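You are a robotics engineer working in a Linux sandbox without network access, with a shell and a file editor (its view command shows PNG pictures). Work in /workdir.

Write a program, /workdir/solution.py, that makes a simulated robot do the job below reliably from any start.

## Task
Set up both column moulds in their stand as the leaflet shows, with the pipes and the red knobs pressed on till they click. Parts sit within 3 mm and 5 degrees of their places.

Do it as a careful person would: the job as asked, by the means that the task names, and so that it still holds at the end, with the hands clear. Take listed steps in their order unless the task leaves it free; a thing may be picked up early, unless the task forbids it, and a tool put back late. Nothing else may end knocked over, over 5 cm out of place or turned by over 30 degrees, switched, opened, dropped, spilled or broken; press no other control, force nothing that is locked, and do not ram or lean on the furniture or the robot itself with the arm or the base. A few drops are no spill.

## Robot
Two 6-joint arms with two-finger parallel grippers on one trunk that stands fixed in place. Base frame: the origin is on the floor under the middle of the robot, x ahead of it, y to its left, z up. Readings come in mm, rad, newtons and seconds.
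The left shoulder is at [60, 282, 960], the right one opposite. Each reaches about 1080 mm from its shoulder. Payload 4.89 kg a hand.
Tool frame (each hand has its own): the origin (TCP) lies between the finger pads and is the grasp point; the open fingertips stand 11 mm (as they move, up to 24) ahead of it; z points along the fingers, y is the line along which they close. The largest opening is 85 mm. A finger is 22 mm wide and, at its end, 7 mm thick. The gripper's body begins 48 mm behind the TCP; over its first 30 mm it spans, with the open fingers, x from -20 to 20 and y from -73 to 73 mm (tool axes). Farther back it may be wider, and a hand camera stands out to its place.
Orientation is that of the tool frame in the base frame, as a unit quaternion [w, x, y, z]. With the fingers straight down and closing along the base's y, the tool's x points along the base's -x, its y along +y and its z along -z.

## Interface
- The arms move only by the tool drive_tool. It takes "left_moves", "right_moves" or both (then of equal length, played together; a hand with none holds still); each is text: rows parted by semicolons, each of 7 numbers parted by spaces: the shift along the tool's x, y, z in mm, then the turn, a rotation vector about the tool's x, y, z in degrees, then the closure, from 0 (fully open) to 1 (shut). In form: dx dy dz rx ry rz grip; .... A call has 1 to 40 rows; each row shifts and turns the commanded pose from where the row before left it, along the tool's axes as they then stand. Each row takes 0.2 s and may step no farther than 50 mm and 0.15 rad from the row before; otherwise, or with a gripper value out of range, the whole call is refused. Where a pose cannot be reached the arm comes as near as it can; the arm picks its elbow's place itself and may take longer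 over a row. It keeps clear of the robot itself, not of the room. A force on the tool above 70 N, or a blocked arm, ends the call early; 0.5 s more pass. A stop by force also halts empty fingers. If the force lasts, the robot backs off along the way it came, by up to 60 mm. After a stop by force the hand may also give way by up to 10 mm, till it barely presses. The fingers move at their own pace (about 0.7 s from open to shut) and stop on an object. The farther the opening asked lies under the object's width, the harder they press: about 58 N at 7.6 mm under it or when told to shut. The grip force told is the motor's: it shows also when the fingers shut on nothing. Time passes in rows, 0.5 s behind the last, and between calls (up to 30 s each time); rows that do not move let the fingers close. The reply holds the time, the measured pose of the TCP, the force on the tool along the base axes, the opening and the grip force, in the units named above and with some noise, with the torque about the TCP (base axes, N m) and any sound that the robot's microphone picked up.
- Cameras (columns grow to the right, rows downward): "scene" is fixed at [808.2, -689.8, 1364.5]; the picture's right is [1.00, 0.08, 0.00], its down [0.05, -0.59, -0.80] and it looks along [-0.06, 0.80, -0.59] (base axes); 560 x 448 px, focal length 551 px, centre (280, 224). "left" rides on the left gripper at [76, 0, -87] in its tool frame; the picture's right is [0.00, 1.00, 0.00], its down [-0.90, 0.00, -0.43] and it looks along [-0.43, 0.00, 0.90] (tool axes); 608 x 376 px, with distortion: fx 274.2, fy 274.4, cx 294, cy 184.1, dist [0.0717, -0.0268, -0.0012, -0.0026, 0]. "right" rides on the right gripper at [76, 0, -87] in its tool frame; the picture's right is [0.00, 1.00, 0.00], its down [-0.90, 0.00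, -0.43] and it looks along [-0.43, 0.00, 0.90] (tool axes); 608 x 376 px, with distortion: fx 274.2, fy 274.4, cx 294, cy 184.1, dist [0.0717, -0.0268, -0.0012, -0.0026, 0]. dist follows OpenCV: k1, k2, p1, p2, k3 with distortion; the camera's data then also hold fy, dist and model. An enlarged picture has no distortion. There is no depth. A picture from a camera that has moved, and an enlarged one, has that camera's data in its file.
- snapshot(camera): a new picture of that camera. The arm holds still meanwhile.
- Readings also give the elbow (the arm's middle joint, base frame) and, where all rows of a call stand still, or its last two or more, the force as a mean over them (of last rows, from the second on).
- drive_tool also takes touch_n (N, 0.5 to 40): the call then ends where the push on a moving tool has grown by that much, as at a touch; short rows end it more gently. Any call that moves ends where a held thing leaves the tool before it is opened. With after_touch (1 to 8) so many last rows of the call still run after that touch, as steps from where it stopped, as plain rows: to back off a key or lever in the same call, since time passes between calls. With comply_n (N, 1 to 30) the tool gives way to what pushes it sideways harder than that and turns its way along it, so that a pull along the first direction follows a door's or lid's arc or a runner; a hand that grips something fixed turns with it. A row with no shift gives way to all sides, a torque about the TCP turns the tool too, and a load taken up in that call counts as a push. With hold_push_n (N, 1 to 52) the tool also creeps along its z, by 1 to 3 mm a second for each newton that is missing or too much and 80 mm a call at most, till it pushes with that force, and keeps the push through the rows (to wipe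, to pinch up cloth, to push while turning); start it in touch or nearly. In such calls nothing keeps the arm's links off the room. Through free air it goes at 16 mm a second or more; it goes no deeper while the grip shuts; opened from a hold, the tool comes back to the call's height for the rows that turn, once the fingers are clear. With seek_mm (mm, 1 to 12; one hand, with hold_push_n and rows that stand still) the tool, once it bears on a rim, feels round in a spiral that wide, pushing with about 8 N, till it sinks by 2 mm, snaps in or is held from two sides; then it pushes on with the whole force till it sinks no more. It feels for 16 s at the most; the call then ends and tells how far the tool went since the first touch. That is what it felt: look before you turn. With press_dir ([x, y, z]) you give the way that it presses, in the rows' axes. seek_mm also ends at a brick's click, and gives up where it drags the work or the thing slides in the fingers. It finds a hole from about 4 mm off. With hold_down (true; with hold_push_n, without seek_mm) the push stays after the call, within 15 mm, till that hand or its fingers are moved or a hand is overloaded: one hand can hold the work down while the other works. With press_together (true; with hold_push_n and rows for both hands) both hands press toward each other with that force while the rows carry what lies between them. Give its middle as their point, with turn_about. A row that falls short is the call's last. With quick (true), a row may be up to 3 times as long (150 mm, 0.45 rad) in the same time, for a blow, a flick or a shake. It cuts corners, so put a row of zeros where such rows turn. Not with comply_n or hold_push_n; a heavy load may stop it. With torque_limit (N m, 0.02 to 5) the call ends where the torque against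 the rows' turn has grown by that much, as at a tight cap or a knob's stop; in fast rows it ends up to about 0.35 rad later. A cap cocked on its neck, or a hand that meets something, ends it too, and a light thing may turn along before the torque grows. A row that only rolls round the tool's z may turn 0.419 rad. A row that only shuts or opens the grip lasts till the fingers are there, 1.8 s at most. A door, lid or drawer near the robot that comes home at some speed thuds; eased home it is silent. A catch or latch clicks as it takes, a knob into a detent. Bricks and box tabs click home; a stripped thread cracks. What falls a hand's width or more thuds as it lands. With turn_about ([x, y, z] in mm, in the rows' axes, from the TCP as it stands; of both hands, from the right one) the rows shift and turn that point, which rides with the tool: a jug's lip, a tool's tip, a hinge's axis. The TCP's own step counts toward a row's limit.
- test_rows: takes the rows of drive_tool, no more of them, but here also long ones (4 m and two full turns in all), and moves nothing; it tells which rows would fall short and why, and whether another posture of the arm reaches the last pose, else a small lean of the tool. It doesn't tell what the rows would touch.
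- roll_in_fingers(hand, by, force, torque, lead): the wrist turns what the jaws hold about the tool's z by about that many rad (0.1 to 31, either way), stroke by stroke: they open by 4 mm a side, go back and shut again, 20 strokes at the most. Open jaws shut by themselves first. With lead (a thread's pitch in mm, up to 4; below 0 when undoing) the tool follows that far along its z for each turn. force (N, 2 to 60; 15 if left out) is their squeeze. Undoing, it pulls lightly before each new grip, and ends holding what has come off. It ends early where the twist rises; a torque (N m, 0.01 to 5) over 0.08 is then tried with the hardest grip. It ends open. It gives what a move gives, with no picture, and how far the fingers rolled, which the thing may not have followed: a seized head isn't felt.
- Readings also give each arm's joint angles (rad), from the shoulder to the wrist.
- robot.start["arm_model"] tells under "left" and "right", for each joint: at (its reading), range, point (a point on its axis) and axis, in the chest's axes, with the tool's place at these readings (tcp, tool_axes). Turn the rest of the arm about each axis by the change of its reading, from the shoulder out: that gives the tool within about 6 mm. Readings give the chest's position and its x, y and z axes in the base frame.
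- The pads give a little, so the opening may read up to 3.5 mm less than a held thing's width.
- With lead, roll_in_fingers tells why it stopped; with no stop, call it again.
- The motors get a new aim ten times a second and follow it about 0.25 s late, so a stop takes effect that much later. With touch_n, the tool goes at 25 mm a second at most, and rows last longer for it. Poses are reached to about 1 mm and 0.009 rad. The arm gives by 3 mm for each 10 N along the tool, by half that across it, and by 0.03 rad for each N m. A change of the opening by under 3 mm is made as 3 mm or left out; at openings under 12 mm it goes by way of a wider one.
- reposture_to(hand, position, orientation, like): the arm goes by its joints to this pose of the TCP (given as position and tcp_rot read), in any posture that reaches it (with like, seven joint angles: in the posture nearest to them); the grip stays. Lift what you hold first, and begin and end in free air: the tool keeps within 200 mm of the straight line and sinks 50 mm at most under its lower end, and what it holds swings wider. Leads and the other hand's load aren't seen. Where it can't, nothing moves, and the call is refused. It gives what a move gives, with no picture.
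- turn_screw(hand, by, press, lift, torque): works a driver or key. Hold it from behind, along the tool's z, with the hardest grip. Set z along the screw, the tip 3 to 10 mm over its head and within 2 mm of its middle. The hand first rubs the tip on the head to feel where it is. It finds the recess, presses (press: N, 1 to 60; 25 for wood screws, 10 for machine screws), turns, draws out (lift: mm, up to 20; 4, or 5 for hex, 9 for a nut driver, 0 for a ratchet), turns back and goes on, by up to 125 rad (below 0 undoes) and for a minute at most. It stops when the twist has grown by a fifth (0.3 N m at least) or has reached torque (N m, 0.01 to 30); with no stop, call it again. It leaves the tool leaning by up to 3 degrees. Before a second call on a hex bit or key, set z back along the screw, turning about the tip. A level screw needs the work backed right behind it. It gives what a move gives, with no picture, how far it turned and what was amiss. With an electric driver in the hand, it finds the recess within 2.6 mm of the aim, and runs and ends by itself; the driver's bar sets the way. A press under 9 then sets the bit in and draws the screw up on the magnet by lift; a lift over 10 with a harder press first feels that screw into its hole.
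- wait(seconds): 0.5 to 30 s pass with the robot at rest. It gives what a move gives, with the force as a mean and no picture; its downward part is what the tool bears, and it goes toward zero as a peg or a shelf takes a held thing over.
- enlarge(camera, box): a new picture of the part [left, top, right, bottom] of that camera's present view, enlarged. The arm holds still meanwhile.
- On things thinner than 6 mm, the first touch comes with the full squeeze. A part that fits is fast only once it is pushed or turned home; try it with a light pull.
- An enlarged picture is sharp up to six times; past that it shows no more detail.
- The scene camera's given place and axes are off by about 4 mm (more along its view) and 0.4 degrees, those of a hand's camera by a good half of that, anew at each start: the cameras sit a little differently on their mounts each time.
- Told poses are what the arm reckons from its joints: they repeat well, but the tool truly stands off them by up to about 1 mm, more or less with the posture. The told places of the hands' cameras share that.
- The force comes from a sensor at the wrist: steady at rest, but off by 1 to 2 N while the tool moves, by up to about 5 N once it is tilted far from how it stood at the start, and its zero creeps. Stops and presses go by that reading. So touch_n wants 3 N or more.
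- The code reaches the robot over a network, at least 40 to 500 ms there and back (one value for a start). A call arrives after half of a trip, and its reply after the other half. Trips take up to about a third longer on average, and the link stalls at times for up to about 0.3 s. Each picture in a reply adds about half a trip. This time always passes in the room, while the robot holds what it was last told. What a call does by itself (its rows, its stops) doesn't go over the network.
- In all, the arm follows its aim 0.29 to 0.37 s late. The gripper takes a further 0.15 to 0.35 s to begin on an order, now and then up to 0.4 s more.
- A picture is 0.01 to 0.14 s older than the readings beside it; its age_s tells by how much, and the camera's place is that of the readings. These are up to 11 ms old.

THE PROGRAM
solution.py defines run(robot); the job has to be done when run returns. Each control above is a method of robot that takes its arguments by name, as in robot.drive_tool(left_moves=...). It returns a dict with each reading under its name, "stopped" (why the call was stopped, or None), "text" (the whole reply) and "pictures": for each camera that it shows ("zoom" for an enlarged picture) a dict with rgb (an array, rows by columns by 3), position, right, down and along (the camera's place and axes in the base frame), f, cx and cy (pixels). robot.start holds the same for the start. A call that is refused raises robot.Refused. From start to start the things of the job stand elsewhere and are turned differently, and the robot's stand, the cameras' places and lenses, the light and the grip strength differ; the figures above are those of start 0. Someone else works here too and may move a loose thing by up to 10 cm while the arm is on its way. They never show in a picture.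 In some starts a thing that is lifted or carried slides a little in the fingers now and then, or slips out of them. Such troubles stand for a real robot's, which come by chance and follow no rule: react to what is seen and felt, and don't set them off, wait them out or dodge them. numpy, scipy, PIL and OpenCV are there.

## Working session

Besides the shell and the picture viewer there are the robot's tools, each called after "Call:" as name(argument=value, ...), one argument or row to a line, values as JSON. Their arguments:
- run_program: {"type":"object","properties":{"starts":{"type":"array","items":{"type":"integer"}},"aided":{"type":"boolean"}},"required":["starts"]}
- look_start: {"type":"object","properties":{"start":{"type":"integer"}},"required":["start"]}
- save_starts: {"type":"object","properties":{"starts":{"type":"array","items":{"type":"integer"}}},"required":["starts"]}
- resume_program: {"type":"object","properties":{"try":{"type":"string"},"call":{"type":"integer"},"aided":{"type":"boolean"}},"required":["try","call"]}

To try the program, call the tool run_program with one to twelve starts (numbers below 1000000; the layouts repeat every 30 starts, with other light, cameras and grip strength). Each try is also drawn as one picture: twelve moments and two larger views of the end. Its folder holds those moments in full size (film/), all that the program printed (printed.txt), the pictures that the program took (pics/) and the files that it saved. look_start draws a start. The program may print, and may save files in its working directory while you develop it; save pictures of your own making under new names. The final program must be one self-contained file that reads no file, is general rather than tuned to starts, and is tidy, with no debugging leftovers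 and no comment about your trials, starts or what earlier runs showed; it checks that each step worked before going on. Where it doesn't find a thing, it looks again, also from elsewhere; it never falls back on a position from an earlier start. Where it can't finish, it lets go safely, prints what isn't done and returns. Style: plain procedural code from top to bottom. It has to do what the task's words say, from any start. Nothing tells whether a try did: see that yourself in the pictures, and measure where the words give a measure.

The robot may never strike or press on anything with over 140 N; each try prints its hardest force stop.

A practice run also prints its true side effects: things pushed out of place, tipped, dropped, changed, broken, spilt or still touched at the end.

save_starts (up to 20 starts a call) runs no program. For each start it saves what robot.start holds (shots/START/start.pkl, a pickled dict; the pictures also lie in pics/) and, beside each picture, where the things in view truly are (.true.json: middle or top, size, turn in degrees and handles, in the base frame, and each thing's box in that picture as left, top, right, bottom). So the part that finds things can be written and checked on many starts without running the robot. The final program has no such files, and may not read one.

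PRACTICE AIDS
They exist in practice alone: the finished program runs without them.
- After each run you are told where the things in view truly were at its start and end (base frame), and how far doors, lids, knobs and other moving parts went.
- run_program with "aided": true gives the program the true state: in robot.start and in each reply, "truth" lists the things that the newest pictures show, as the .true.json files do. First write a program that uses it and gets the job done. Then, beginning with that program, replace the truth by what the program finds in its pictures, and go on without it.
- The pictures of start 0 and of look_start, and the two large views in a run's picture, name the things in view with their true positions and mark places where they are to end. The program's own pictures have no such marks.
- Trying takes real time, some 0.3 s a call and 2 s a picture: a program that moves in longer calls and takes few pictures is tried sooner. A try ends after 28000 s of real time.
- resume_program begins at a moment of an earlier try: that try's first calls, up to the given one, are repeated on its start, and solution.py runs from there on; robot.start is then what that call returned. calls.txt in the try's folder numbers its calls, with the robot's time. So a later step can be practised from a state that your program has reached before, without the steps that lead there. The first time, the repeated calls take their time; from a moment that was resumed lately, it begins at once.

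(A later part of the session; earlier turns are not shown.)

Call:
run_program(
  starts=[0,1,2,3,4,9,10,11],
  aided=true,
)

```text
start 0: the program ran to its end; ended at 73 s after 65 calls; force stops 0; side effects: none; picture: runs/013_start0/film.png
truly, at the start (base frame, mm): column stand middle [763.0, 99.0, 750.0], turned 98.0 degrees; end cup middle [460.0, 215.0, 761.0], turned -41.0 degrees; pull rod middle [952.0, -22.0, 826.0], turned 161.0 degrees; guide lid middle [826.0, -89.0, 758.0], turned -48.0 degrees; end cup middle [514.0, 143.0, 761.0], turned 138.0 degrees; pull rod middle [1002.0, -118.0, 826.0], turned -45.0 degrees; guide lid middle [787.0, -196.0, 758.0], turned 45.0 degrees; column pipe middle [646.0, 248.0, 774.0], turned -5.0 degrees; pull knob middle [913.0, -80.0, 760.0], turned 70.0 degrees; column pipe middle [575.0, 203.0, 774.0], turned 13.0 degrees; pull knob middle [880.0, -240.0, 760.0], turned 135.0 degrees; pipe board middle [534.0, 220.0, 744.0], turned -41.0 degrees; column mould leaflet middle [981.0, 239.0, 873.0], turned -51.0 degrees; rod board middle [905.0, -141.0, 744.0], turned -45.0 degrees
truly, at the end (base frame, mm): column stand middle [763.0, 99.0, 750.0], turned 98.0 degrees; end cup middle [460.0, 215.0, 761.0], turned -41.0 degrees; pull rod middle [952.0, -22.0, 826.0], turned 161.0 degrees; guide lid middle [826.0, -89.0, 758.0], turned -48.0 degrees; end cup middle [514.0, 143.0, 761.0], turned 138.0 degrees; pull rod middle [1002.0, -118.0, 826.0], turned -45.0 degrees; guide lid middle [787.0, -196.0, 758.0], turned 45.0 degrees; column pipe middle [646.0, 248.0, 774.0], turned -5.0 degrees; pull knob middle [913.0, -80.0, 760.0], turned 70.0 degrees; column pipe middle [575.0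, 203.0, 774.0], turned 13.0 degrees; pull knob middle [880.0, -240.0, 760.0], turned 135.0 degrees
centre [741.74369422 153.62726048 740.        ]

start 1: the program ran to its end; ended at 89 s after 65 calls; force stops 0; side effects: none; picture: runs/013_start1/film.png
truly, at the start (base frame, mm): column stand middle [493.0, 41.0, 750.0], turned -3.0 degrees; end cup middle [384.0, 407.0, 761.0], turned -98.0 degrees; pull rod middle [429.0, -259.0, 826.0], turned 44.0 degrees; guide lid middle [317.0, -84.0, 749.0], turned -10.0 degrees; end cup middle [443.0, 257.0, 761.0], turned 73.0 degrees; pull rod middle [528.0, -228.0, 826.0], turned -77.0 degrees; guide lid middle [439.0, -181.0, 758.0], turned 17.0 degrees; column pipe middle [505.0, 410.0, 774.0], turned 170.0 degrees; pull knob middle [547.0, -168.0, 760.0], turned 78.0 degrees; column pipe middle [672.0, 211.0, 765.0], turned 172.0 degrees; pull knob middle [360.0, -268.0, 760.0], turned 103.0 degrees; column mould leaflet middle [758.0, -27.0, 873.0], turned -97.0 degrees; face cloth middle [611.0, -507.0, 760.0], its own corners [[631.0, -433.0, 745.0], [555.0, -496.0, 743.0], [589.0, -650.0, 743.0], [708.0, -446.0, 745.0]], 35% lying open; rod board middle [434.0, -197.0, 744.0], turned -77.0 degrees; pipe board middle [428.0, 349.0, 744.0], turned -98.0 degrees
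truly, at the end (base frame, mm): column stand middle [493.0, 41.0, 750.0], turned -3.0 degrees; end cup middle [384.0, 407.0, 761.0], turned -98.0 degrees; pull rod middle [429.0, -259.0, 826.0], turned 44.0 degrees; guide lid middle [317.0, -84.0, 749.0], turned -10.0 degrees; end cup middle [443.0, 257.0, 761.0], turned 73.0 degrees; pull rod middle [528.0, -228.0, 826.0], turned -77.0 degrees; guide lid middle [439.0, -181.0, 758.0], turned 17.0 degrees; column pipe middle [505.0, 410.0, 774.0], turned 170.0 degrees; pull knob middle [547.0, -168.0, 760.0], turned 78.0 degrees; column pipe middle [672.0, 211.0, 765.0], turned 172.0 degrees; pull knob middle [360.0, -268.0, 760.0], turned 103.0 degrees; face cloth middle [611.0, -507.0, 760.0], its own corners [[631.0, -433.0, 745.0], [555.0, -496.0, 743.0], [589.0, -650.0, 743.0], [708.0, -446.0, 745.0]], 35% lying open; pipe board middle [428.0, 349.0, 744.0], turned -98.0 degrees
centre [485.31247401 -93.25550936 740.        ]

start 2: the program ran to its end; ended at 79 s after 65 calls; force stops 0; side effects: none; picture: runs/013_start2/film.png
truly, at the start (base frame, mm): column stand middle [625.0, 48.0, 750.0], turned -2.0 degrees; end cup middle [550.0, 410.0, 761.0], turned -70.0 degrees; pull rod middle [644.0, -102.0, 826.0], turned 166.0 degrees; guide lid middle [565.0, -135.0, 758.0], turned -92.0 degrees; end cup middle [572.0, 327.0, 761.0], turned -58.0 degrees; pull rod middle [652.0, -242.0, 826.0], turned -92.0 degrees; guide lid middle [463.0, -118.0, 758.0], turned -151.0 degrees; column pipe middle [698.0, 431.0, 774.0], turned 176.0 degrees; pull knob middle [633.0, -342.0, 751.0], turned -113.0 degrees; column pipe middle [644.0, 378.0, 774.0], turned 17.0 degrees; pull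 knob middle [479.0, -236.0, 760.0], turned 88.0 degrees; face cloth middle [761.0, -507.0, 760.0], its own corners [[781.0, -433.0, 745.0], [705.0, -496.0, 743.0], [739.0, -650.0, 743.0], [858.0, -446.0, 745.0]], 35% lying open; rod board middle [568.0, -187.0, 744.0], turned -92.0 degrees; pipe board middle [617.0, 379.0, 744.0], turned -70.0 degrees; column mould leaflet middle [910.0, 70.0, 873.0], turned -93.0 degrees
truly, at the end (base frame, mm): column stand middle [625.0, 48.0, 750.0], turned -2.0 degrees; end cup middle [550.0, 410.0, 761.0], turned -70.0 degrees; pull rod middle [644.0, -102.0, 826.0], turned 166.0 degrees; guide lid middle [565.0, -135.0, 758.0], turned -92.0 degrees; end cup middle [572.0, 327.0, 761.0], turned -58.0 degrees; pull rod middle [652.0, -242.0, 826.0], turned -92.0 degrees; guide lid middle [463.0, -118.0, 758.0], turned -151.0 degrees; column pipe middle [698.0, 431.0, 774.0], turned 176.0 degrees; pull knob middle [633.0, -342.0, 751.0], turned -113.0 degrees; column pipe middle [644.0, 378.0, 774.0], turned 17.0 degrees; pull knob middle [479.0, -236.0, 760.0], turned 88.0 degrees
centre [529.07573457  79.35374666 740.        ]

start 3: the program ran to its end; ended at 83 s after 65 calls; force stops 0; side effects: none; picture: runs/013_start3/film.png
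truly, at the start (base frame, mm): column stand middle [509.0, 31.0, 750.0], turned 7.0 degrees; end cup middle [383.0, 397.0, 761.0], turned -82.0 degrees; pull rod middle [525.0, -131.0, 826.0], turned -168.0 degrees; guide lid middle [349.0, -89.0, 755.0], turned 174.0 degrees; end cup middle [372.0, 251.0, 761.0], turned 12.0 degrees; pull rod middle [533.0, -257.0, 826.0], turned -92.0 degrees; guide lid middle [436.0, -222.0, 758.0], turned 12.0 degrees; column pipe middle [510.0, 436.0, 774.0], turned -7.0 degrees; pull knob middle [414.0, -123.0, 760.0], turned -133.0 degrees; column pipe middle [470.0, 332.0, 774.0], turned -97.0 degrees; pull knob middle [360.0, -251.0, 760.0], turned 88.0 degrees; pipe board middle [441.0, 353.0, 744.0], turned -82.0 degrees; face cloth middle [611.0, -507.0, 760.0], its own corners [[630.0, -434.0, 745.0], [555.0, -496.0, 743.0], [589.0, -651.0, 743.0], [707.0, -446.0, 745.0]], 35% lying open; column mould leaflet middle [758.0, -25.0, 873.0], turned -94.0 degrees; rod board middle [450.0, -202.0, 744.0], turned -92.0 degrees
truly, at the end (base frame, mm): column stand middle [509.0, 31.0, 750.0], turned 7.0 degrees; end cup middle [383.0, 397.0, 761.0], turned -82.0 degrees; pull rod middle [525.0, -131.0, 826.0], turned -168.0 degrees; guide lid middle [349.0, -89.0, 755.0], turned 174.0 degrees; end cup middle [372.0, 251.0, 761.0], turned 12.0 degrees; pull rod middle [533.0, -257.0, 826.0], turned -92.0 degrees; guide lid middle [436.0, -222.0, 758.0], turned 12.0 degrees; column pipe middle [510.0, 436.0, 774.0], turned -7.0 degrees; pull knob middle [414.0, -123.0, 760.0], turned -133.0 degrees; column pipe middle [470.0, 332.0, 774.0], turned -97.0 degrees; pull knob middle [360.0, -251.0, 760.0], turned 88.0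 degrees; face cloth middle [611.0, -507.0, 760.0], its own corners [[630.0, -434.0, 745.0], [555.0, -496.0, 743.0], [589.0, -651.0, 743.0], [707.0, -446.0, 745.0]], 35% lying open; pipe board middle [441.0, 353.0, 744.0], turned -82.0 degrees
centre [471.14133532 125.30156059 740.        ]

start 4: the program ran to its end; ended at 105 s after 65 calls; force stops 0; side effects: none; picture: runs/013_start4/film.png
truly, at the start (base frame, mm): column stand middle [443.0, 14.0, 750.0], turned -13.0 degrees; end cup middle [326.0, 336.0, 761.0], turned -86.0 degrees; pull rod middle [466.0, -189.0, 826.0], turned 76.0 degrees; guide lid middle [260.0, -349.0, 755.0], turned 5.0 degrees; end cup middle [286.0, 257.0, 761.0], turned -86.0 degrees; pull rod middle [479.0, -310.0, 826.0], turned -85.0 degrees; guide lid middle [383.0, -328.0, 758.0], turned -27.0 degrees; column pipe middle [413.0, 381.0, 774.0], turned 78.0 degrees; pull knob middle [370.0, -168.0, 760.0], turned 92.0 degrees; column pipe middle [420.0, 304.0, 774.0], turned 69.0 degrees; pull knob middle [306.0, -324.0, 760.0], turned 95.0 degrees; column mould leaflet middle [718.0, 90.0, 873.0], turned -88.0 degrees; face cloth middle [561.0, -557.0, 760.0], its own corners [[581.0, -483.0, 745.0], [505.0, -546.0, 743.0], [539.0, -700.0, 743.0], [658.0, -496.0, 745.0]], 35% lying open; rod board middle [390.0, -265.0, 744.0], turned -85.0 degrees; pipe board middle [381.0, 288.0, 744.0], turned -86.0 degrees
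truly, at the end (base frame, mm): column stand middle [443.0, 14.0, 750.0], turned -13.0 degrees; end cup middle [326.0, 336.0, 761.0], turned -86.0 degrees; pull rod middle [466.0, -189.0, 826.0], turned 76.0 degrees; guide lid middle [260.0, -349.0, 755.0], turned 5.0 degrees; end cup middle [286.0, 257.0, 761.0], turned -86.0 degrees; pull rod middle [479.0, -310.0, 826.0], turned -85.0 degrees; guide lid middle [383.0, -328.0, 758.0], turned -27.0 degrees; column pipe middle [413.0, 381.0, 774.0], turned 78.0 degrees; pull knob middle [370.0, -168.0, 760.0], turned 92.0 degrees; column pipe middle [420.0, 304.0, 774.0], turned 69.0 degrees; pull knob middle [306.0, -324.0, 760.0], turned 95.0 degrees; face cloth middle [561.0, -557.0, 760.0], its own corners [[581.0, -483.0, 745.0], [505.0, -546.0, 743.0], [539.0, -700.0, 743.0], [658.0, -496.0, 745.0]], 35% lying open
centre [458.73655341  44.48380363 740.        ]

start 9: the program ran to its end; ended at 91 s after 65 calls; force stops 0; side effects: none; picture: runs/013_start9/film.png
truly, at the start (base frame, mm): column stand middle [487.0, -19.0, 750.0], turned 171.0 degrees; end cup middle [408.0, 347.0, 761.0], turned -91.0 degrees; pull rod middle [548.0, -267.0, 826.0], turned 58.0 degrees; guide lid middle [485.0, -180.0, 755.0], turned 83.0 degrees; end cup middle [443.0, 192.0, 761.0], turned -49.0 degrees; pull rod middle [515.0, -344.0, 826.0], turned -96.0 degrees; guide lid middle [417.0, -341.0, 758.0], turned -129.0 degrees; column pipe middle [537.0, 327.0, 774.0], turned -15.0 degrees; pull knob middle [369.0, -182.0, 760.0], turned -175.0 degrees; column pipe middle [550.0, 230.0, 774.0], turned 57.0 degrees; pull knob middle [343.0, -327.0, 760.0], turned 84.0 degrees; face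 cloth middle [611.0, -557.0, 760.0], its own corners [[631.0, -483.0, 745.0], [555.0, -546.0, 743.0], [589.0, -700.0, 743.0], [708.0, -496.0, 745.0]], 35% lying open; column mould leaflet middle [759.0, 8.0, 873.0], turned -96.0 degrees; pipe board middle [459.0, 294.0, 744.0], turned -91.0 degrees; rod board middle [436.0, -284.0, 744.0], turned -96.0 degrees
truly, at the end (base frame, mm): column stand middle [487.0, -19.0, 750.0], turned 171.0 degrees; end cup middle [408.0, 347.0, 761.0], turned -91.0 degrees; pull rod middle [548.0, -267.0, 826.0], turned 58.0 degrees; guide lid middle [485.0, -180.0, 755.0], turned 83.0 degrees; end cup middle [443.0, 192.0, 761.0], turned -49.0 degrees; pull rod middle [515.0, -344.0, 826.0], turned -96.0 degrees; guide lid middle [417.0, -341.0, 758.0], turned -129.0 degrees; column pipe middle [537.0, 327.0, 774.0], turned -15.0 degrees; pull knob middle [369.0, -182.0, 760.0], turned -175.0 degrees; column pipe middle [550.0, 230.0, 774.0], turned 57.0 degrees; pull knob middle [343.0, -327.0, 760.0], turned 84.0 degrees; face cloth middle [611.0, -557.0, 760.0], its own corners [[631.0, -483.0, 745.0], [555.0, -546.0, 743.0], [589.0, -700.0, 743.0], [708.0, -496.0, 745.0]], 35% lying open; pipe board middle [459.0, 294.0, 744.0], turned -91.0 degrees
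centre [449.63784854 -99.34233625 740.        ]

start 10: the program ran to its end; ended at 91 s after 65 calls; force stops 0; side effects: none; picture: runs/013_start10/film.png
truly, at the start (base frame, mm): column stand middle [401.0, 135.0, 750.0], turned -159.0 degrees; end cup middle [330.0, 421.0, 761.0], turned -77.0 degrees; pull rod middle [420.0, -93.0, 826.0], turned 132.0 degrees; guide lid middle [337.0, -44.0, 758.0], turned 40.0 degrees; end cup middle [335.0, 320.0, 761.0], turned 2.0 degrees; pull rod middle [476.0, -200.0, 826.0], turned -92.0 degrees; guide lid middle [359.0, -168.0, 758.0], turned 85.0 degrees; column pipe middle [440.0, 468.0, 774.0], turned -127.0 degrees; pull knob middle [281.0, -152.0, 760.0], turned -113.0 degrees; column pipe middle [531.0, 327.0, 771.0], turned -58.0 degrees; pull knob middle [303.0, -193.0, 760.0], turned 88.0 degrees; column mould leaflet middle [711.0, 201.0, 873.0], turned -78.0 degrees; face cloth middle [561.0, -457.0, 760.0], its own corners [[580.0, -384.0, 745.0], [505.0, -446.0, 743.0], [539.0, -601.0, 743.0], [657.0, -396.0, 745.0]], 35% lying open; rod board middle [393.0, -144.0, 744.0], turned -92.0 degrees; pipe board middle [392.0, 382.0, 744.0], turned -77.0 degrees
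truly, at the end (base frame, mm): column stand middle [401.0, 135.0, 750.0], turned -159.0 degrees; end cup middle [330.0, 421.0, 761.0], turned -77.0 degrees; pull rod middle [420.0, -93.0, 826.0], turned 132.0 degrees; guide lid middle [337.0, -44.0, 758.0], turned 40.0 degrees; end cup middle [335.0, 320.0, 761.0], turned 2.0 degrees; pull rod middle [476.0, -200.0, 826.0], turned -92.0 degrees; guide lid middle [359.0, -168.0, 758.0], turned 85.0 degrees; column pipe middle [440.0, 468.0, 774.0], turned -127.0 degrees; pull knob middle [281.0, -152.0, 760.0], turned -113.0 degrees; column pipe middle [531.0, 327.0, 771.0], turned -58.0 degrees; pull knob middle [303.0, -193.0, 760.0], turned 88.0 degrees; face cloth middle [561.0, -457.0, 760.0], its own corners [[580.0, -384.0, 745.0], [505.0, -446.0, 743.0], [539.0, -601.0, 743.0], [657.0, -396.0, 745.0]], 35% lying open; pipe board middle [392.0, 382.0, 744.0], turned -77.0 degrees
centre [432.40027966 -66.8192729  740.        ]

start 11: the program ran to its end; ended at 72 s after 65 calls; force stops 0; side effects: none; picture: runs/013_start11/film.png
truly, at the start (base frame, mm): column stand middle [473.0, 26.0, 750.0], turned -11.0 degrees; end cup middle [354.0, 431.0, 761.0], turned -96.0 degrees; pull rod middle [502.0, -174.0, 826.0], turned 158.0 degrees; guide lid middle [377.0, -139.0, 758.0], turned -87.0 degrees; end cup middle [286.0, 286.0, 760.0], turned 161.0 degrees; pull rod middle [472.0, -238.0, 826.0], turned -87.0 degrees; guide lid middle [293.0, -174.0, 758.0], turned -42.0 degrees; column pipe middle [544.0, 289.0, 765.0], turned 19.0 degrees; pull knob middle [277.0, -53.0, 751.0], turned 4.0 degrees; column pipe middle [417.0, 346.0, 774.0], turned -106.0 degrees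; pull knob middle [299.0, -247.0, 760.0], turned 93.0 degrees; column mould leaflet middle [723.0, 62.0, 873.0], turned -87.0 degrees; face cloth middle [561.0, -507.0, 760.0], its own corners [[581.0, -433.0, 745.0], [505.0, -496.0, 743.0], [539.0, -650.0, 743.0], [658.0, -446.0, 745.0]], 35% lying open; rod board middle [384.0, -190.0, 744.0], turned -87.0 degrees; pipe board middle [400.0, 374.0, 744.0], turned -96.0 degrees
truly, at the end (base frame, mm): column stand middle [473.0, 26.0, 750.0], turned -11.0 degrees; end cup middle [354.0, 431.0, 761.0], turned -96.0 degrees; pull rod middle [502.0, -174.0, 826.0], turned 158.0 degrees; guide lid middle [377.0, -139.0, 758.0], turned -87.0 degrees; end cup middle [286.0, 286.0, 760.0], turned 161.0 degrees; pull rod middle [472.0, -238.0, 826.0], turned -87.0 degrees; guide lid middle [293.0, -174.0, 758.0], turned -42.0 degrees; column pipe middle [544.0, 289.0, 765.0], turned 19.0 degrees; pull knob middle [277.0, -53.0, 751.0], turned 4.0 degrees; column pipe middle [417.0, 346.0, 774.0], turned -106.0 degrees; pull knob middle [299.0, -247.0, 760.0], turned 93.0 degrees; face cloth middle [561.0, -507.0, 760.0], its own corners [[581.0, -433.0, 745.0], [505.0, -496.0, 743.0], [539.0, -650.0, 743.0], [658.0, -446.0, 745.0]], 35% lying open; pipe board middle [400.0, 374.0, 744.0], turned -96.0 degrees
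centre [433.25687382  67.0913371  740.        ]
```

Call:
run_program(
  starts=[6,13,16,17,18,19],
  aided=true,
)

```text
start 6: the program ran to its end; ended at 74 s after 65 calls; force stops 0; side effects: none; picture: runs/014_start6/film.png
truly, at the start (base frame, mm): column stand middle [488.0, 125.0, 750.0], turned 172.0 degrees; end cup middle [351.0, 496.0, 761.0], turned -80.0 degrees; pull rod middle [522.0, -18.0, 826.0], turned -177.0 degrees; guide lid middle [496.0, -98.0, 758.0], turned 172.0 degrees; end cup middle [345.0, 348.0, 761.0], turned -61.0 degrees; pull rod middle [511.0, -167.0, 826.0], turned -95.0 degrees; guide lid middle [346.0, -40.0, 758.0], turned 163.0 degrees; column pipe middle [492.0, 522.0, 774.0], turned -169.0 degrees; pull knob middle [426.0, -13.0, 760.0], turned -68.0 degrees; column pipe middle [428.0, 509.0, 774.0], turned 30.0 degrees; pull knob middle [338.0, -153.0, 760.0], turned 85.0 degrees; rod board middle [430.0, -108.0, 744.0], turned -95.0 degrees; pipe board middle [411.0, 454.0, 744.0], turned -80.0 degrees; column mould leaflet middle [740.0, 91.0, 873.0], turned -95.0 degrees; face cloth middle [611.0, -407.0, 760.0], its own corners [[630.0, -334.0, 745.0], [555.0, -396.0, 743.0], [589.0, -551.0, 743.0], [707.0, -346.0, 745.0]], 35% lying open
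truly, at the end (base frame, mm): column stand middle [488.0, 125.0, 750.0], turned 172.0 degrees; end cup middle [351.0, 496.0, 761.0], turned -80.0 degrees; pull rod middle [522.0, -18.0, 826.0], turned -177.0 degrees; guide lid middle [496.0, -98.0, 758.0], turned 172.0 degrees; end cup middle [345.0, 348.0, 761.0], turned -61.0 degrees; pull rod middle [511.0, -167.0, 826.0], turned -95.0 degrees; guide lid middle [346.0, -40.0, 758.0], turned 163.0 degrees; column pipe middle [492.0, 522.0, 774.0], turned -169.0 degrees; pull knob middle [426.0, -13.0, 760.0], turned -68.0 degrees; column pipe middle [428.0, 509.0, 774.0], turned 30.0 degrees; pull knob middle [338.0, -153.0, 760.0], turned 85.0 degrees; pipe board middle [411.0, 454.0, 744.0], turned -80.0 degrees; face cloth middle [611.0, -407.0, 760.0], its own corners [[630.0, -334.0, 745.0], [555.0, -396.0, 743.0], [589.0, -551.0, 743.0], [707.0, -346.0, 745.0]], 35% lying open
centre [548.12944526 118.56513747 740.        ]

start 13: the program ran to its end; ended at 77 s after 65 calls; force stops 0; side effects: none; picture: runs/014_start13/film.png
truly, at the start (base frame, mm): column stand middle [748.0, 65.0, 750.0], turned 112.0 degrees; end cup middle [641.0, 392.0, 761.0], turned -96.0 degrees; pull rod middle [748.0, -127.0, 826.0], turned -83.0 degrees; guide lid middle [646.0, -186.0, 758.0], turned -38.0 degrees; end cup middle [579.0, 317.0, 760.0], turned 108.0 degrees; pull rod middle [761.0, -231.0, 826.0], turned -83.0 degrees; guide lid middle [665.0, -287.0, 758.0], turned -135.0 degrees; column pipe middle [777.0, 413.0, 774.0], turned 83.0 degrees; pull knob middle [618.0, -113.0, 760.0], turned 132.0 degrees; column pipe middle [733.0, 329.0, 774.0], turned -11.0 degrees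; pull knob middle [589.0, -252.0, 760.0], turned 97.0 degrees; pipe board middle [687.0, 335.0, 744.0], turned -96.0 degrees; rod board middle [670.0, -190.0, 744.0], turned -83.0 degrees
truly, at the end (base frame, mm): column stand middle [748.0, 65.0, 750.0], turned 112.0 degrees; end cup middle [641.0, 392.0, 761.0], turned -96.0 degrees; pull rod middle [748.0, -127.0, 826.0], turned -83.0 degrees; guide lid middle [646.0, -186.0, 758.0], turned -38.0 degrees; end cup middle [579.0, 317.0, 760.0], turned 108.0 degrees; pull rod middle [761.0, -231.0, 826.0], turned -83.0 degrees; guide lid middle [665.0, -287.0, 758.0], turned -135.0 degrees; column pipe middle [777.0, 413.0, 774.0], turned 83.0 degrees; pull knob middle [618.0, -113.0, 760.0], turned 132.0 degrees; column pipe middle [733.0, 329.0, 774.0], turned -11.0 degrees; pull knob middle [589.0, -252.0, 760.0], turned 97.0 degrees
centre [705.72618571 130.1604     740.        ]

start 16: the program ran to its end; ended at 74 s after 65 calls; force stops 0; side effects: none; picture: runs/014_start16/film.png
truly, at the start (base frame, mm): column stand middle [468.0, 80.0, 750.0], turned 25.0 degrees; end cup middle [300.0, 433.0, 761.0], turned -87.0 degrees; pull rod middle [470.0, -84.0, 826.0], turned -87.0 degrees; guide lid middle [257.0, -130.0, 757.0], turned 154.0 degrees; end cup middle [322.0, 341.0, 761.0], turned 100.0 degrees; pull rod middle [476.0, -188.0, 826.0], turned -87.0 degrees; guide lid middle [386.0, -193.0, 758.0], turned -87.0 degrees; column pipe middle [440.0, 440.0, 774.0], turned -111.0 degrees; pull knob middle [478.0, -136.0, 760.0], turned -68.0 degrees; column pipe middle [418.0, 344.0, 774.0], turned 178.0 degrees; pull knob middle [303.0, -199.0, 760.0],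 turned 93.0 degrees; column mould leaflet middle [710.0, 86.0, 873.0], turned -87.0 degrees; face cloth middle [561.0, -457.0, 760.0], its own corners [[580.0, -384.0, 745.0], [505.0, -446.0, 743.0], [539.0, -601.0, 743.0], [657.0, -396.0, 745.0]], 35% lying open; pipe board middle [354.0, 383.0, 744.0], turned -87.0 degrees; rod board middle [388.0, -141.0, 744.0], turned -87.0 degrees
truly, at the end (base frame, mm): column stand middle [468.0, 80.0, 750.0], turned 25.0 degrees; end cup middle [300.0, 433.0, 761.0], turned -87.0 degrees; pull rod middle [470.0, -84.0, 826.0], turned -87.0 degrees; guide lid middle [257.0, -130.0, 757.0], turned 154.0 degrees; end cup middle [322.0, 341.0, 761.0], turned 100.0 degrees; pull rod middle [476.0, -188.0, 826.0], turned -87.0 degrees; guide lid middle [386.0, -193.0, 758.0], turned -87.0 degrees; column pipe middle [440.0, 440.0, 774.0], turned -111.0 degrees; pull knob middle [478.0, -136.0, 760.0], turned -68.0 degrees; column pipe middle [418.0, 344.0, 774.0], turned 178.0 degrees; pull knob middle [303.0, -199.0, 760.0], turned 93.0 degrees; face cloth middle [561.0, -457.0, 760.0], its own corners [[580.0, -384.0, 745.0], [505.0, -446.0, 743.0], [539.0, -601.0, 743.0], [657.0, -396.0, 745.0]], 35% lying open; pipe board middle [354.0, 383.0, 744.0], turned -87.0 degrees
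centre [393.70890797 156.00096129 740.        ]
go left [ 230.  426. 1174.] False fell short

start 17: the program ran to its end; ended at 90 s after 65 calls; force stops 0; side effects: none; picture: runs/014_start17/film.png
truly, at the start (base frame, mm): column stand middle [405.0, 53.0, 750.0], turned 92.0 degrees; end cup middle [329.0, 401.0, 761.0], turned -104.0 degrees; pull rod middle [461.0, -162.0, 826.0], turned 27.0 degrees; guide lid middle [389.0, -125.0, 758.0], turned -91.0 degrees; end cup middle [288.0, 245.0, 759.0], turned 81.0 degrees; pull rod middle [477.0, -231.0, 826.0], turned -91.0 degrees; guide lid middle [387.0, -229.0, 758.0], turned -91.0 degrees; column pipe middle [434.0, 333.0, 774.0], turned -133.0 degrees; pull knob middle [232.0, -217.0, 754.0], turned 50.0 degrees; column pipe middle [431.0, 259.0, 774.0], turned -121.0 degrees; pull knob middle [304.0, -228.0, 760.0], turned 89.0 degrees; column mould leaflet middle [708.0, -24.0, 873.0], turned -92.0 degrees; face cloth middle [561.0, -507.0, 760.0], its own corners [[580.0, -434.0, 745.0], [505.0, -496.0, 743.0], [539.0, -651.0, 743.0], [657.0, -446.0, 745.0]], 35% lying open; pipe board middle [367.0, 339.0, 744.0], turned -104.0 degrees; rod board middle [393.0, -178.0, 744.0], turned -91.0 degrees
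truly, at the end (base frame, mm): column stand middle [405.0, 53.0, 750.0], turned 92.0 degrees; end cup middle [329.0, 401.0, 761.0], turned -104.0 degrees; pull rod middle [461.0, -162.0, 826.0], turned 27.0 degrees; guide lid middle [389.0, -125.0, 758.0], turned -91.0 degrees; end cup middle [288.0, 245.0, 759.0], turned 81.0 degrees; pull rod middle [477.0, -231.0, 826.0], turned -91.0 degrees; guide lid middle [387.0, -229.0, 758.0], turned -91.0 degrees; column pipe middle [434.0, 333.0, 774.0], turned -133.0 degrees; pull knob middle [232.0, -217.0, 754.0], turned 50.0 degrees; column pipe middle [431.0, 259.0, 774.0], turned -121.0 degrees; pull knob middle [304.0, -228.0, 760.0], turned 89.0 degrees; face cloth middle [561.0, -507.0, 760.0], its own corners [[580.0, -434.0, 745.0], [505.0, -496.0, 743.0], [539.0, -651.0, 743.0], [657.0, -446.0, 745.0]], 35% lying open; pipe board middle [367.0, 339.0, 744.0], turned -104.0 degrees
centre [346.47163769 -27.20924062 740.        ]

start 18: the program ran to its end; ended at 84 s after 65 calls; force stops 0; side effects: none; picture: runs/014_start18/film.png
truly, at the start (base frame, mm): column stand middle [466.0, 53.0, 750.0], turned 70.0 degrees; end cup middle [344.0, 379.0, 761.0], turned -95.0 degrees; pull rod middle [482.0, -173.0, 826.0], turned -169.0 degrees; guide lid middle [375.0, -148.0, 758.0], turned -85.0 degrees; end cup middle [298.0, 283.0, 761.0], turned -67.0 degrees; pull rod middle [475.0, -243.0, 826.0], turned -85.0 degrees; guide lid middle [385.0, -252.0, 758.0], turned -85.0 degrees; column pipe middle [465.0, 420.0, 773.0], turned 45.0 degrees; pull knob middle [264.0, -142.0, 760.0], turned -74.0 degrees; column pipe middle [448.0, 321.0, 774.0], turned -101.0 degrees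; pull knob middle [302.0, -259.0, 760.0], turned 95.0 degrees; column mould leaflet middle [702.0, 101.0, 873.0], turned -88.0 degrees; face cloth middle [561.0, -507.0, 760.0], its own corners [[581.0, -433.0, 745.0], [505.0, -496.0, 743.0], [539.0, -650.0, 743.0], [658.0, -446.0, 745.0]], 35% lying open; rod board middle [385.0, -199.0, 744.0], turned -85.0 degrees; pipe board middle [391.0, 322.0, 744.0], turned -95.0 degrees
truly, at the end (base frame, mm): column stand middle [466.0, 53.0, 750.0], turned 70.0 degrees; end cup middle [344.0, 379.0, 761.0], turned -95.0 degrees; pull rod middle [482.0, -173.0, 826.0], turned -169.0 degrees; guide lid middle [375.0, -148.0, 758.0], turned -85.0 degrees; end cup middle [298.0, 283.0, 761.0], turned -67.0 degrees; pull rod middle [475.0, -243.0, 826.0], turned -85.0 degrees; guide lid middle [385.0, -252.0, 758.0], turned -85.0 degrees; column pipe middle [465.0, 420.0, 773.0], turned 45.0 degrees; pull knob middle [264.0, -142.0, 760.0], turned -74.0 degrees; column pipe middle [448.0, 321.0, 774.0], turned -101.0 degrees; pull knob middle [302.0, -259.0, 760.0], turned 95.0 degrees; face cloth middle [561.0, -507.0, 760.0], its own corners [[581.0, -433.0, 745.0], [505.0, -496.0, 743.0], [539.0, -650.0, 743.0], [658.0, -446.0, 745.0]], 35% lying open; pipe board middle [391.0, 322.0, 744.0], turned -95.0 degrees
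centre [349.89343351 -18.71020285 740.        ]

start 19: the program ran to its end; ended at 93 s after 65 calls; force stops 0; side effects: none; picture: runs/014_start19/film.png
truly, at the start (base frame, mm): column stand middle [426.0, 16.0, 750.0], turned 13.0 degrees; end cup middle [342.0, 316.0, 761.0], turned -83.0 degrees; pull rod middle [507.0, -149.0, 826.0], turned 152.0 degrees; guide lid middle [375.0, -136.0, 756.0], turned 59.0 degrees; end cup middle [319.0, 176.0, 761.0], turned -41.0 degrees; pull rod middle [474.0, -294.0, 826.0], turned -90.0 degrees; guide lid middle [371.0, -348.0, 756.0], turned 14.0 degrees; column pipe middle [471.0, 350.0, 774.0], turned -55.0 degrees; column pipe middle [458.0, 225.0, 804.0], turned 97.0 degrees; pull knob middle [301.0, -294.0, 760.0], turned 90.0 degrees; column mould leaflet middle [694.0, 18.0, 873.0], turned -94.0 degrees; face cloth middle [561.0, -557.0, 760.0], its own corners [[581.0, -483.0, 745.0], [505.0, -546.0, 743.0], [539.0, -700.0, 743.0], [658.0, -496.0, 745.0]], 35% lying open; pipe board middle [400.0, 270.0, 744.0], turned -83.0 degrees; rod board middle [389.0, -242.0, 744.0], turned -90.0 degrees
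truly, at the end (base frame, mm): column stand middle [426.0, 16.0, 750.0], turned 13.0 degrees; end cup middle [342.0, 316.0, 761.0], turned -83.0 degrees; pull rod middle [507.0, -149.0, 826.0], turned 152.0 degrees; guide lid middle [375.0, -136.0, 756.0], turned 59.0 degrees; end cup middle [319.0, 176.0, 761.0], turned -41.0 degrees; pull rod middle [474.0, -294.0, 826.0], turned -90.0 degrees; guide lid middle [371.0, -348.0, 756.0], turned 14.0 degrees; column pipe middle [471.0, 350.0, 774.0], turned -55.0 degrees; pull knob middle [238.0, -287.0, 752.0], turned 122.0 degrees; column pipe middle [458.0, 225.0, 804.0], turned 97.0 degrees; pull knob middle [301.0, -294.0, 760.0], turned 90.0 degrees; face cloth middle [561.0, -557.0, 760.0], its own corners [[581.0, -483.0, 745.0], [505.0, -546.0, 743.0], [539.0, -700.0, 743.0], [658.0, -496.0, 745.0]], 35% lying open
centre [ 358.0690239 -113.9624502  740.       ]
go right [ 194. -384. 1174.] False fell short
```

```bash
cd /workdir; cat > dataset.py <<'E'
import pickle,glob,re,numpy as np
def load():
    out={}
    for f in sorted(glob.glob('/workdir/runs/01[34]_start*/data.pkl')):
        s=int(re.search(r'start(\d+)',f).group(1)); d=pickle.load(open(f,'rb'))
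        T={}
        for t in d['truth']+[t for v in d['views'] for t in (v['truth'] or [])]:
            if 'yaw' in t: T[(t['name'],tuple(t['centre']))]=t
        d['things']=[dict(t,kind=t['name'].split()[-1]) for t in T.values()]
        out[s]=d
    return out
E
python3 - <<'E'
import sys; sys.path.insert(0,'/workdir')
from dataset import *
from PIL import Image
D=load(); print(list(D))
ims=[]
for s,d in sorted(D.items()):
    ims+=[v['pic']['rgb'] for v in d['views'] if v['tag']=='wide'][1:3]
rows=[np.hstack(ims[i:i+4]) for i in range(0,len(ims),4)]
im=Image.fromarray(np.vstack(rows)); im.resize((im.width*2//3,im.height*2//3),Image.LANCZOS).save('/workdir/tmp/a.png')
E
```

```text
[0, 1, 10, 11, 2, 3, 4, 9, 13, 16, 17, 18, 19, 6]
```

View /workdir/tmp/a.png

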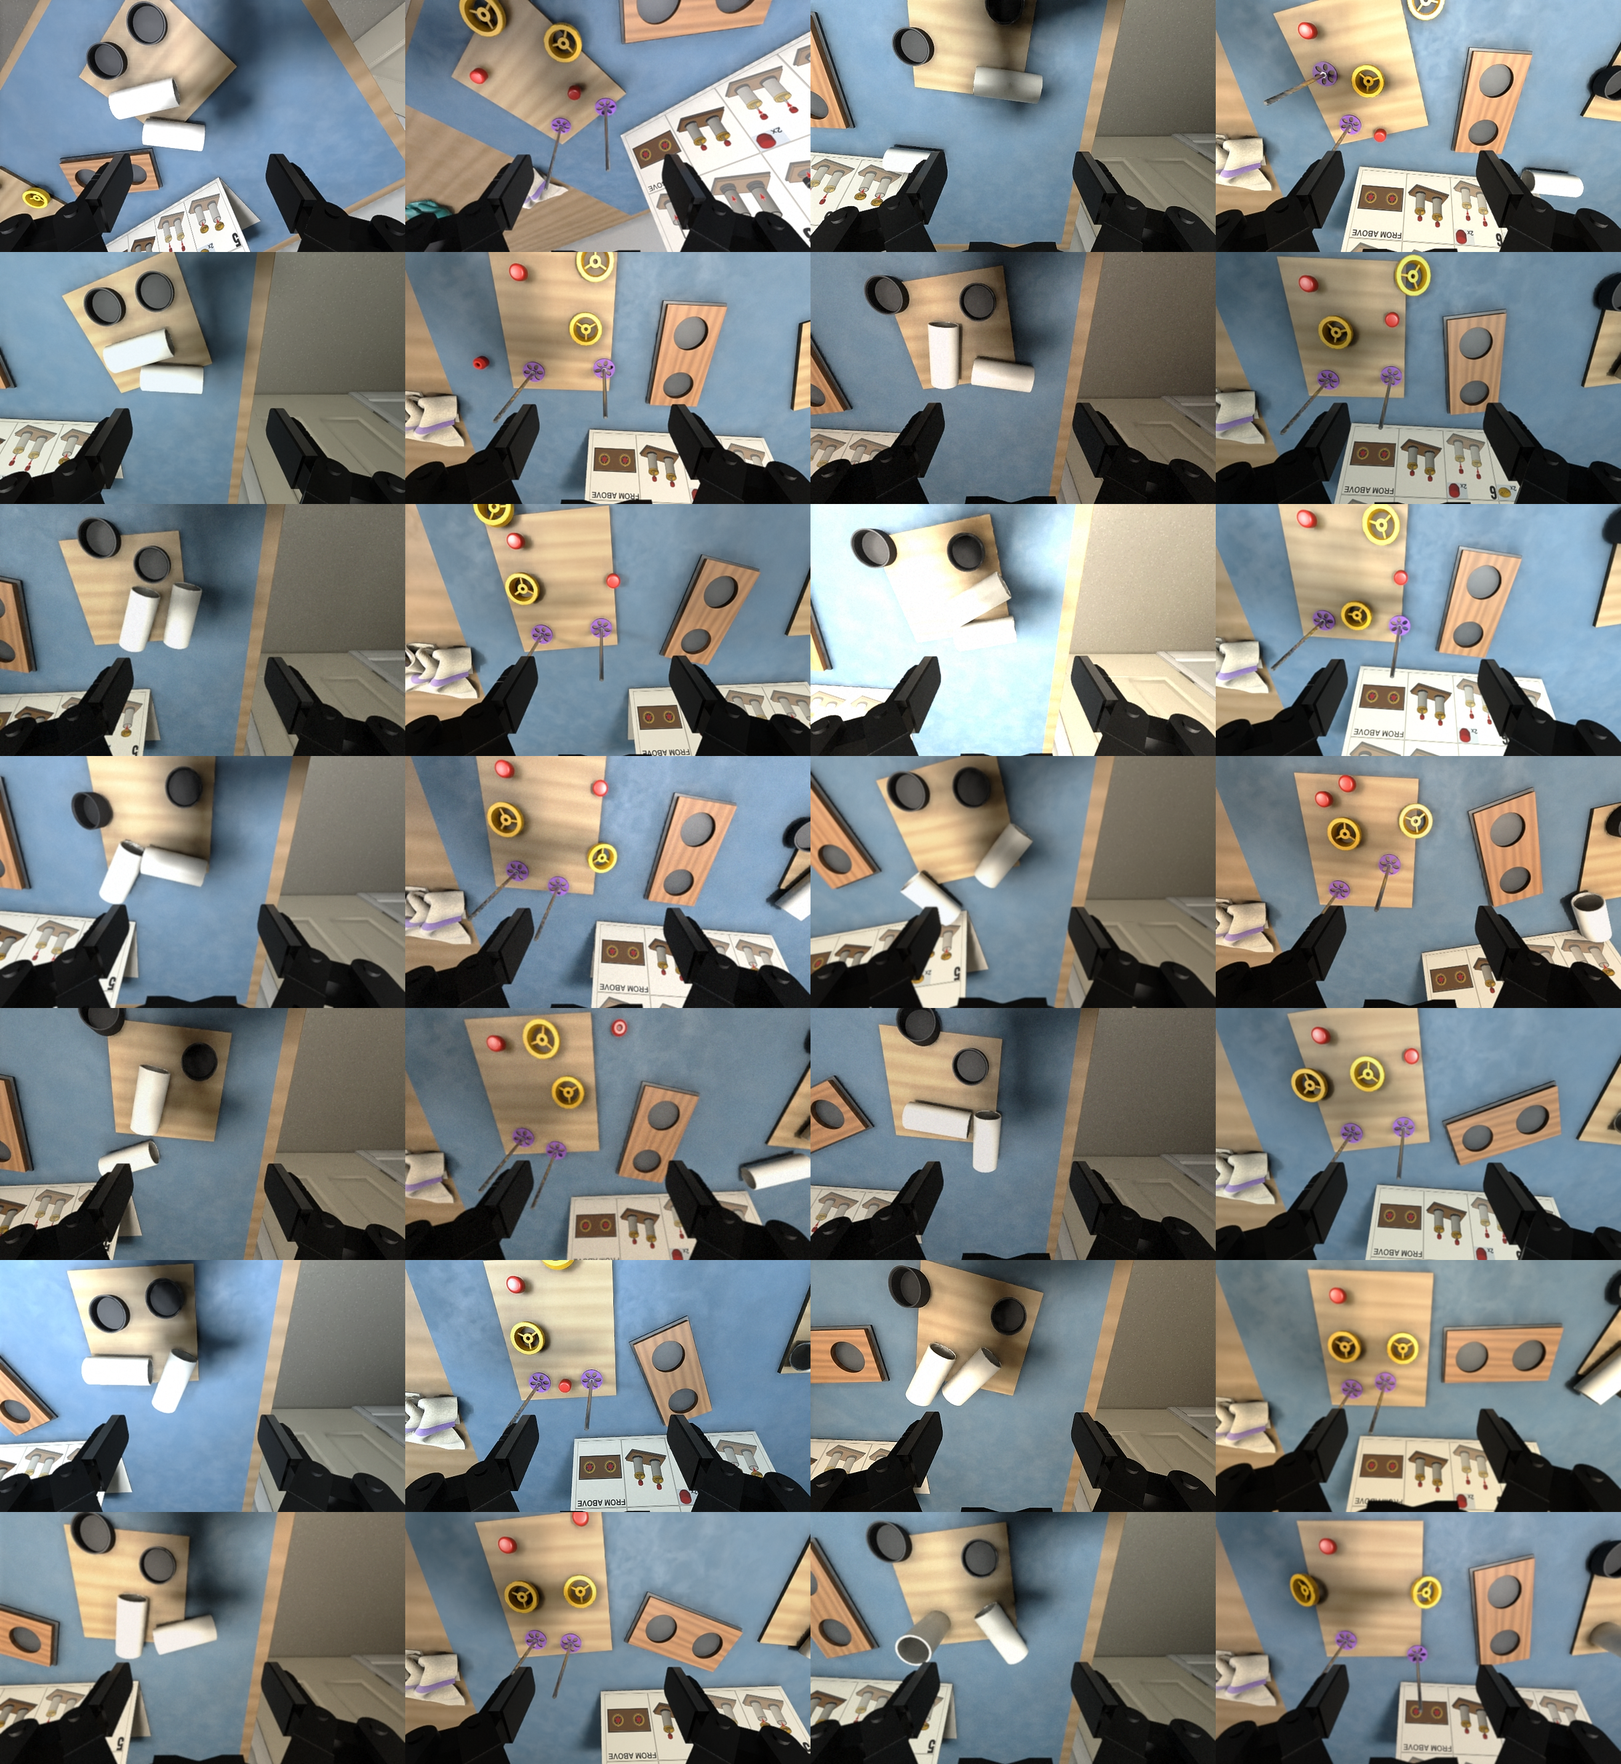

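```bash
cd /workdir && python3 - <<'E'
import sys; sys.path.insert(0,'/workdir')
from dataset import *
from PIL import Image
D=load()
for s,d in sorted(D.items()):
    print(s,' '.join(f"{v['tag'][0]}{int((v['pic']['rgb'].min(2)>245).mean()*100)}" for v in d['views']))
ims=[v['pic']['rgb'] for v in D[6]['views'] if v['hand']=='left']
ims+= [ims[0]*0]*(-len(ims)%5)
rows=[np.hstack(ims[i:i+5]) for i in range(0,len(ims),5)]
im=Image.fromarray(np.vstack(rows)); im.resize((im.width//2,im.height//2),Image.LANCZOS).save('/workdir/tmp/a.png')
E
```

```text
0 o3 o3 o0 o4 s0 s0 s0 s0 w2 c0 c0 p1 p5 w4 c0 c0 p2 p9 o2 o8 o0 o1 s0 s0 s0 s0 w8 r0 l0 r0 l0 k0 k0 w0 r0 l0 r0 l0 k0 k0
1 o0 o0 o2 o0 s0 s0 s0 s0 w3 c0 c0 p0 p0 w0 c0 c0 p0 p6 o0 o7 o2 o0 s0 s0 s0 s0 w0 r0 l1 r0 l0 k0 k0 w1 r0 l0 r0 l0 k0 k0
2 o0 o0 o0 o0 s0 s0 s0 s0 w0 c0 c0 p0 p0 w0 c0 c0 p0 p0 o0 o0 o0 o0 s0 s0 s0 s0 w0 r0 l0 r0 l0 k0 k0 w0 r0 l0 r0 l0 k0 k0
3 o0 o0 o0 o0 s0 s0 s0 s0 w0 c0 c0 p0 p0 w0 c0 c0 p0 p0 o0 o0 o1 o0 s0 s0 s0 s0 w0 r0 l0 r0 k0 l0 k0 w0 r0 l0 r0 k0 l0 k0
4 o1 o0 o0 o0 s0 s0 s0 s0 w2 c0 c0 p0 p0 w0 c0 c0 p0 p0 o0 o0 o0 o0 s0 s0 s0 s0 w0 r0 l0 r0 l0 k0 k0 w0 r0 l0 r0 l0 k0 k0
6 o18 o33 o39 o17 s2 s0 s6 s5 w8 c44 c10 p22 p23 w9 c6 c15 p18 p18 o3 o11 o6 o10 s0 s4 s0 s2 w5 r6 l0 r2 l0 k0 k0 w4 r3 l0 r0 l0 k0 k0
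9 o0 o4 o0 o0 s0 s0 s0 s0 w0 c0 c0 p0 p0 w1 c0 c0 p4 p0 o0 o0 o1 o0 s0 s0 s0 s0 w0 r0 l0 r0 l0 k0 k0 w0 r0 l0 r0 l0 k0 k0
10 o0 o0 o0 o0 s0 s0 s0 s0 w0 c0 c0 p0 p0 w0 c0 c0 p2 p0 o0 o0 o0 o0 s0 s0 s0 s0 w0 r0 l0 r0 l0 k0 k0 w0 r0 l0 r0 l0 k0 k0
11 o0 o0 o0 o0 s0 s0 s0 s0 w1 c1 c0 p0 p1 w0 c0 c0 p0 p0 o0 o0 o0 o0 s0 s0 s0 s0 w0 r0 l0 r0 l0 k0 k0 w0 r0 l0 r0 l0 k0 k0
13 o0 o0 o0 o0 s0 s0 s0 s0 w0 c0 c0 p0 p0 w0 c0 c0 p0 p0 o0 o0 o0 o0 s0 s0 s0 s0 w0 r0 l0 r0 l0 k0 k0 w0 r0 l0 r0 l0 k0 k0
16 o0 o0 o0 o6 s0 s0 s2 s2 w3 c0 c0 p0 p10 w4 c0 c0 p10 p7 o1 o0 o0 o0 s0 s4 s0 s1 w0 r0 l0 r1 k0 l0 k0 w1 r1 l1 r0 k0 l12 k0
17 o0 o0 o0 o0 s0 s0 s0 s0 w1 c0 c0 p0 p0 w1 c0 c0 p0 p0 o0 o0 o0 o0 s0 s0 s0 s0 w0 r0 l0 r0 l0 k0 k0 w0 r0 l0 r0 l0 k0 k0
18 o1 o0 o0 o0 s0 s0 s0 s0 w0 c0 c0 p0 p0 w0 c0 c0 p0 p0 o0 o0 o1 o0 s0 s0 s0 s0 w0 r0 l0 r0 l0 k0 k0 w0 r0 l0 r0 l0 k0 k0
19 o0 o0 o0 o0 s0 s0 s0 s0 w0 c0 c0 p0 p0 w0 c0 c0 p0 p3 o0 o0 o0 o0 s0 s0 s0 s0 w0 r0 l0 r0 l0 k0 k0 w0 r0 l0 r0 l0 k0 k0
```

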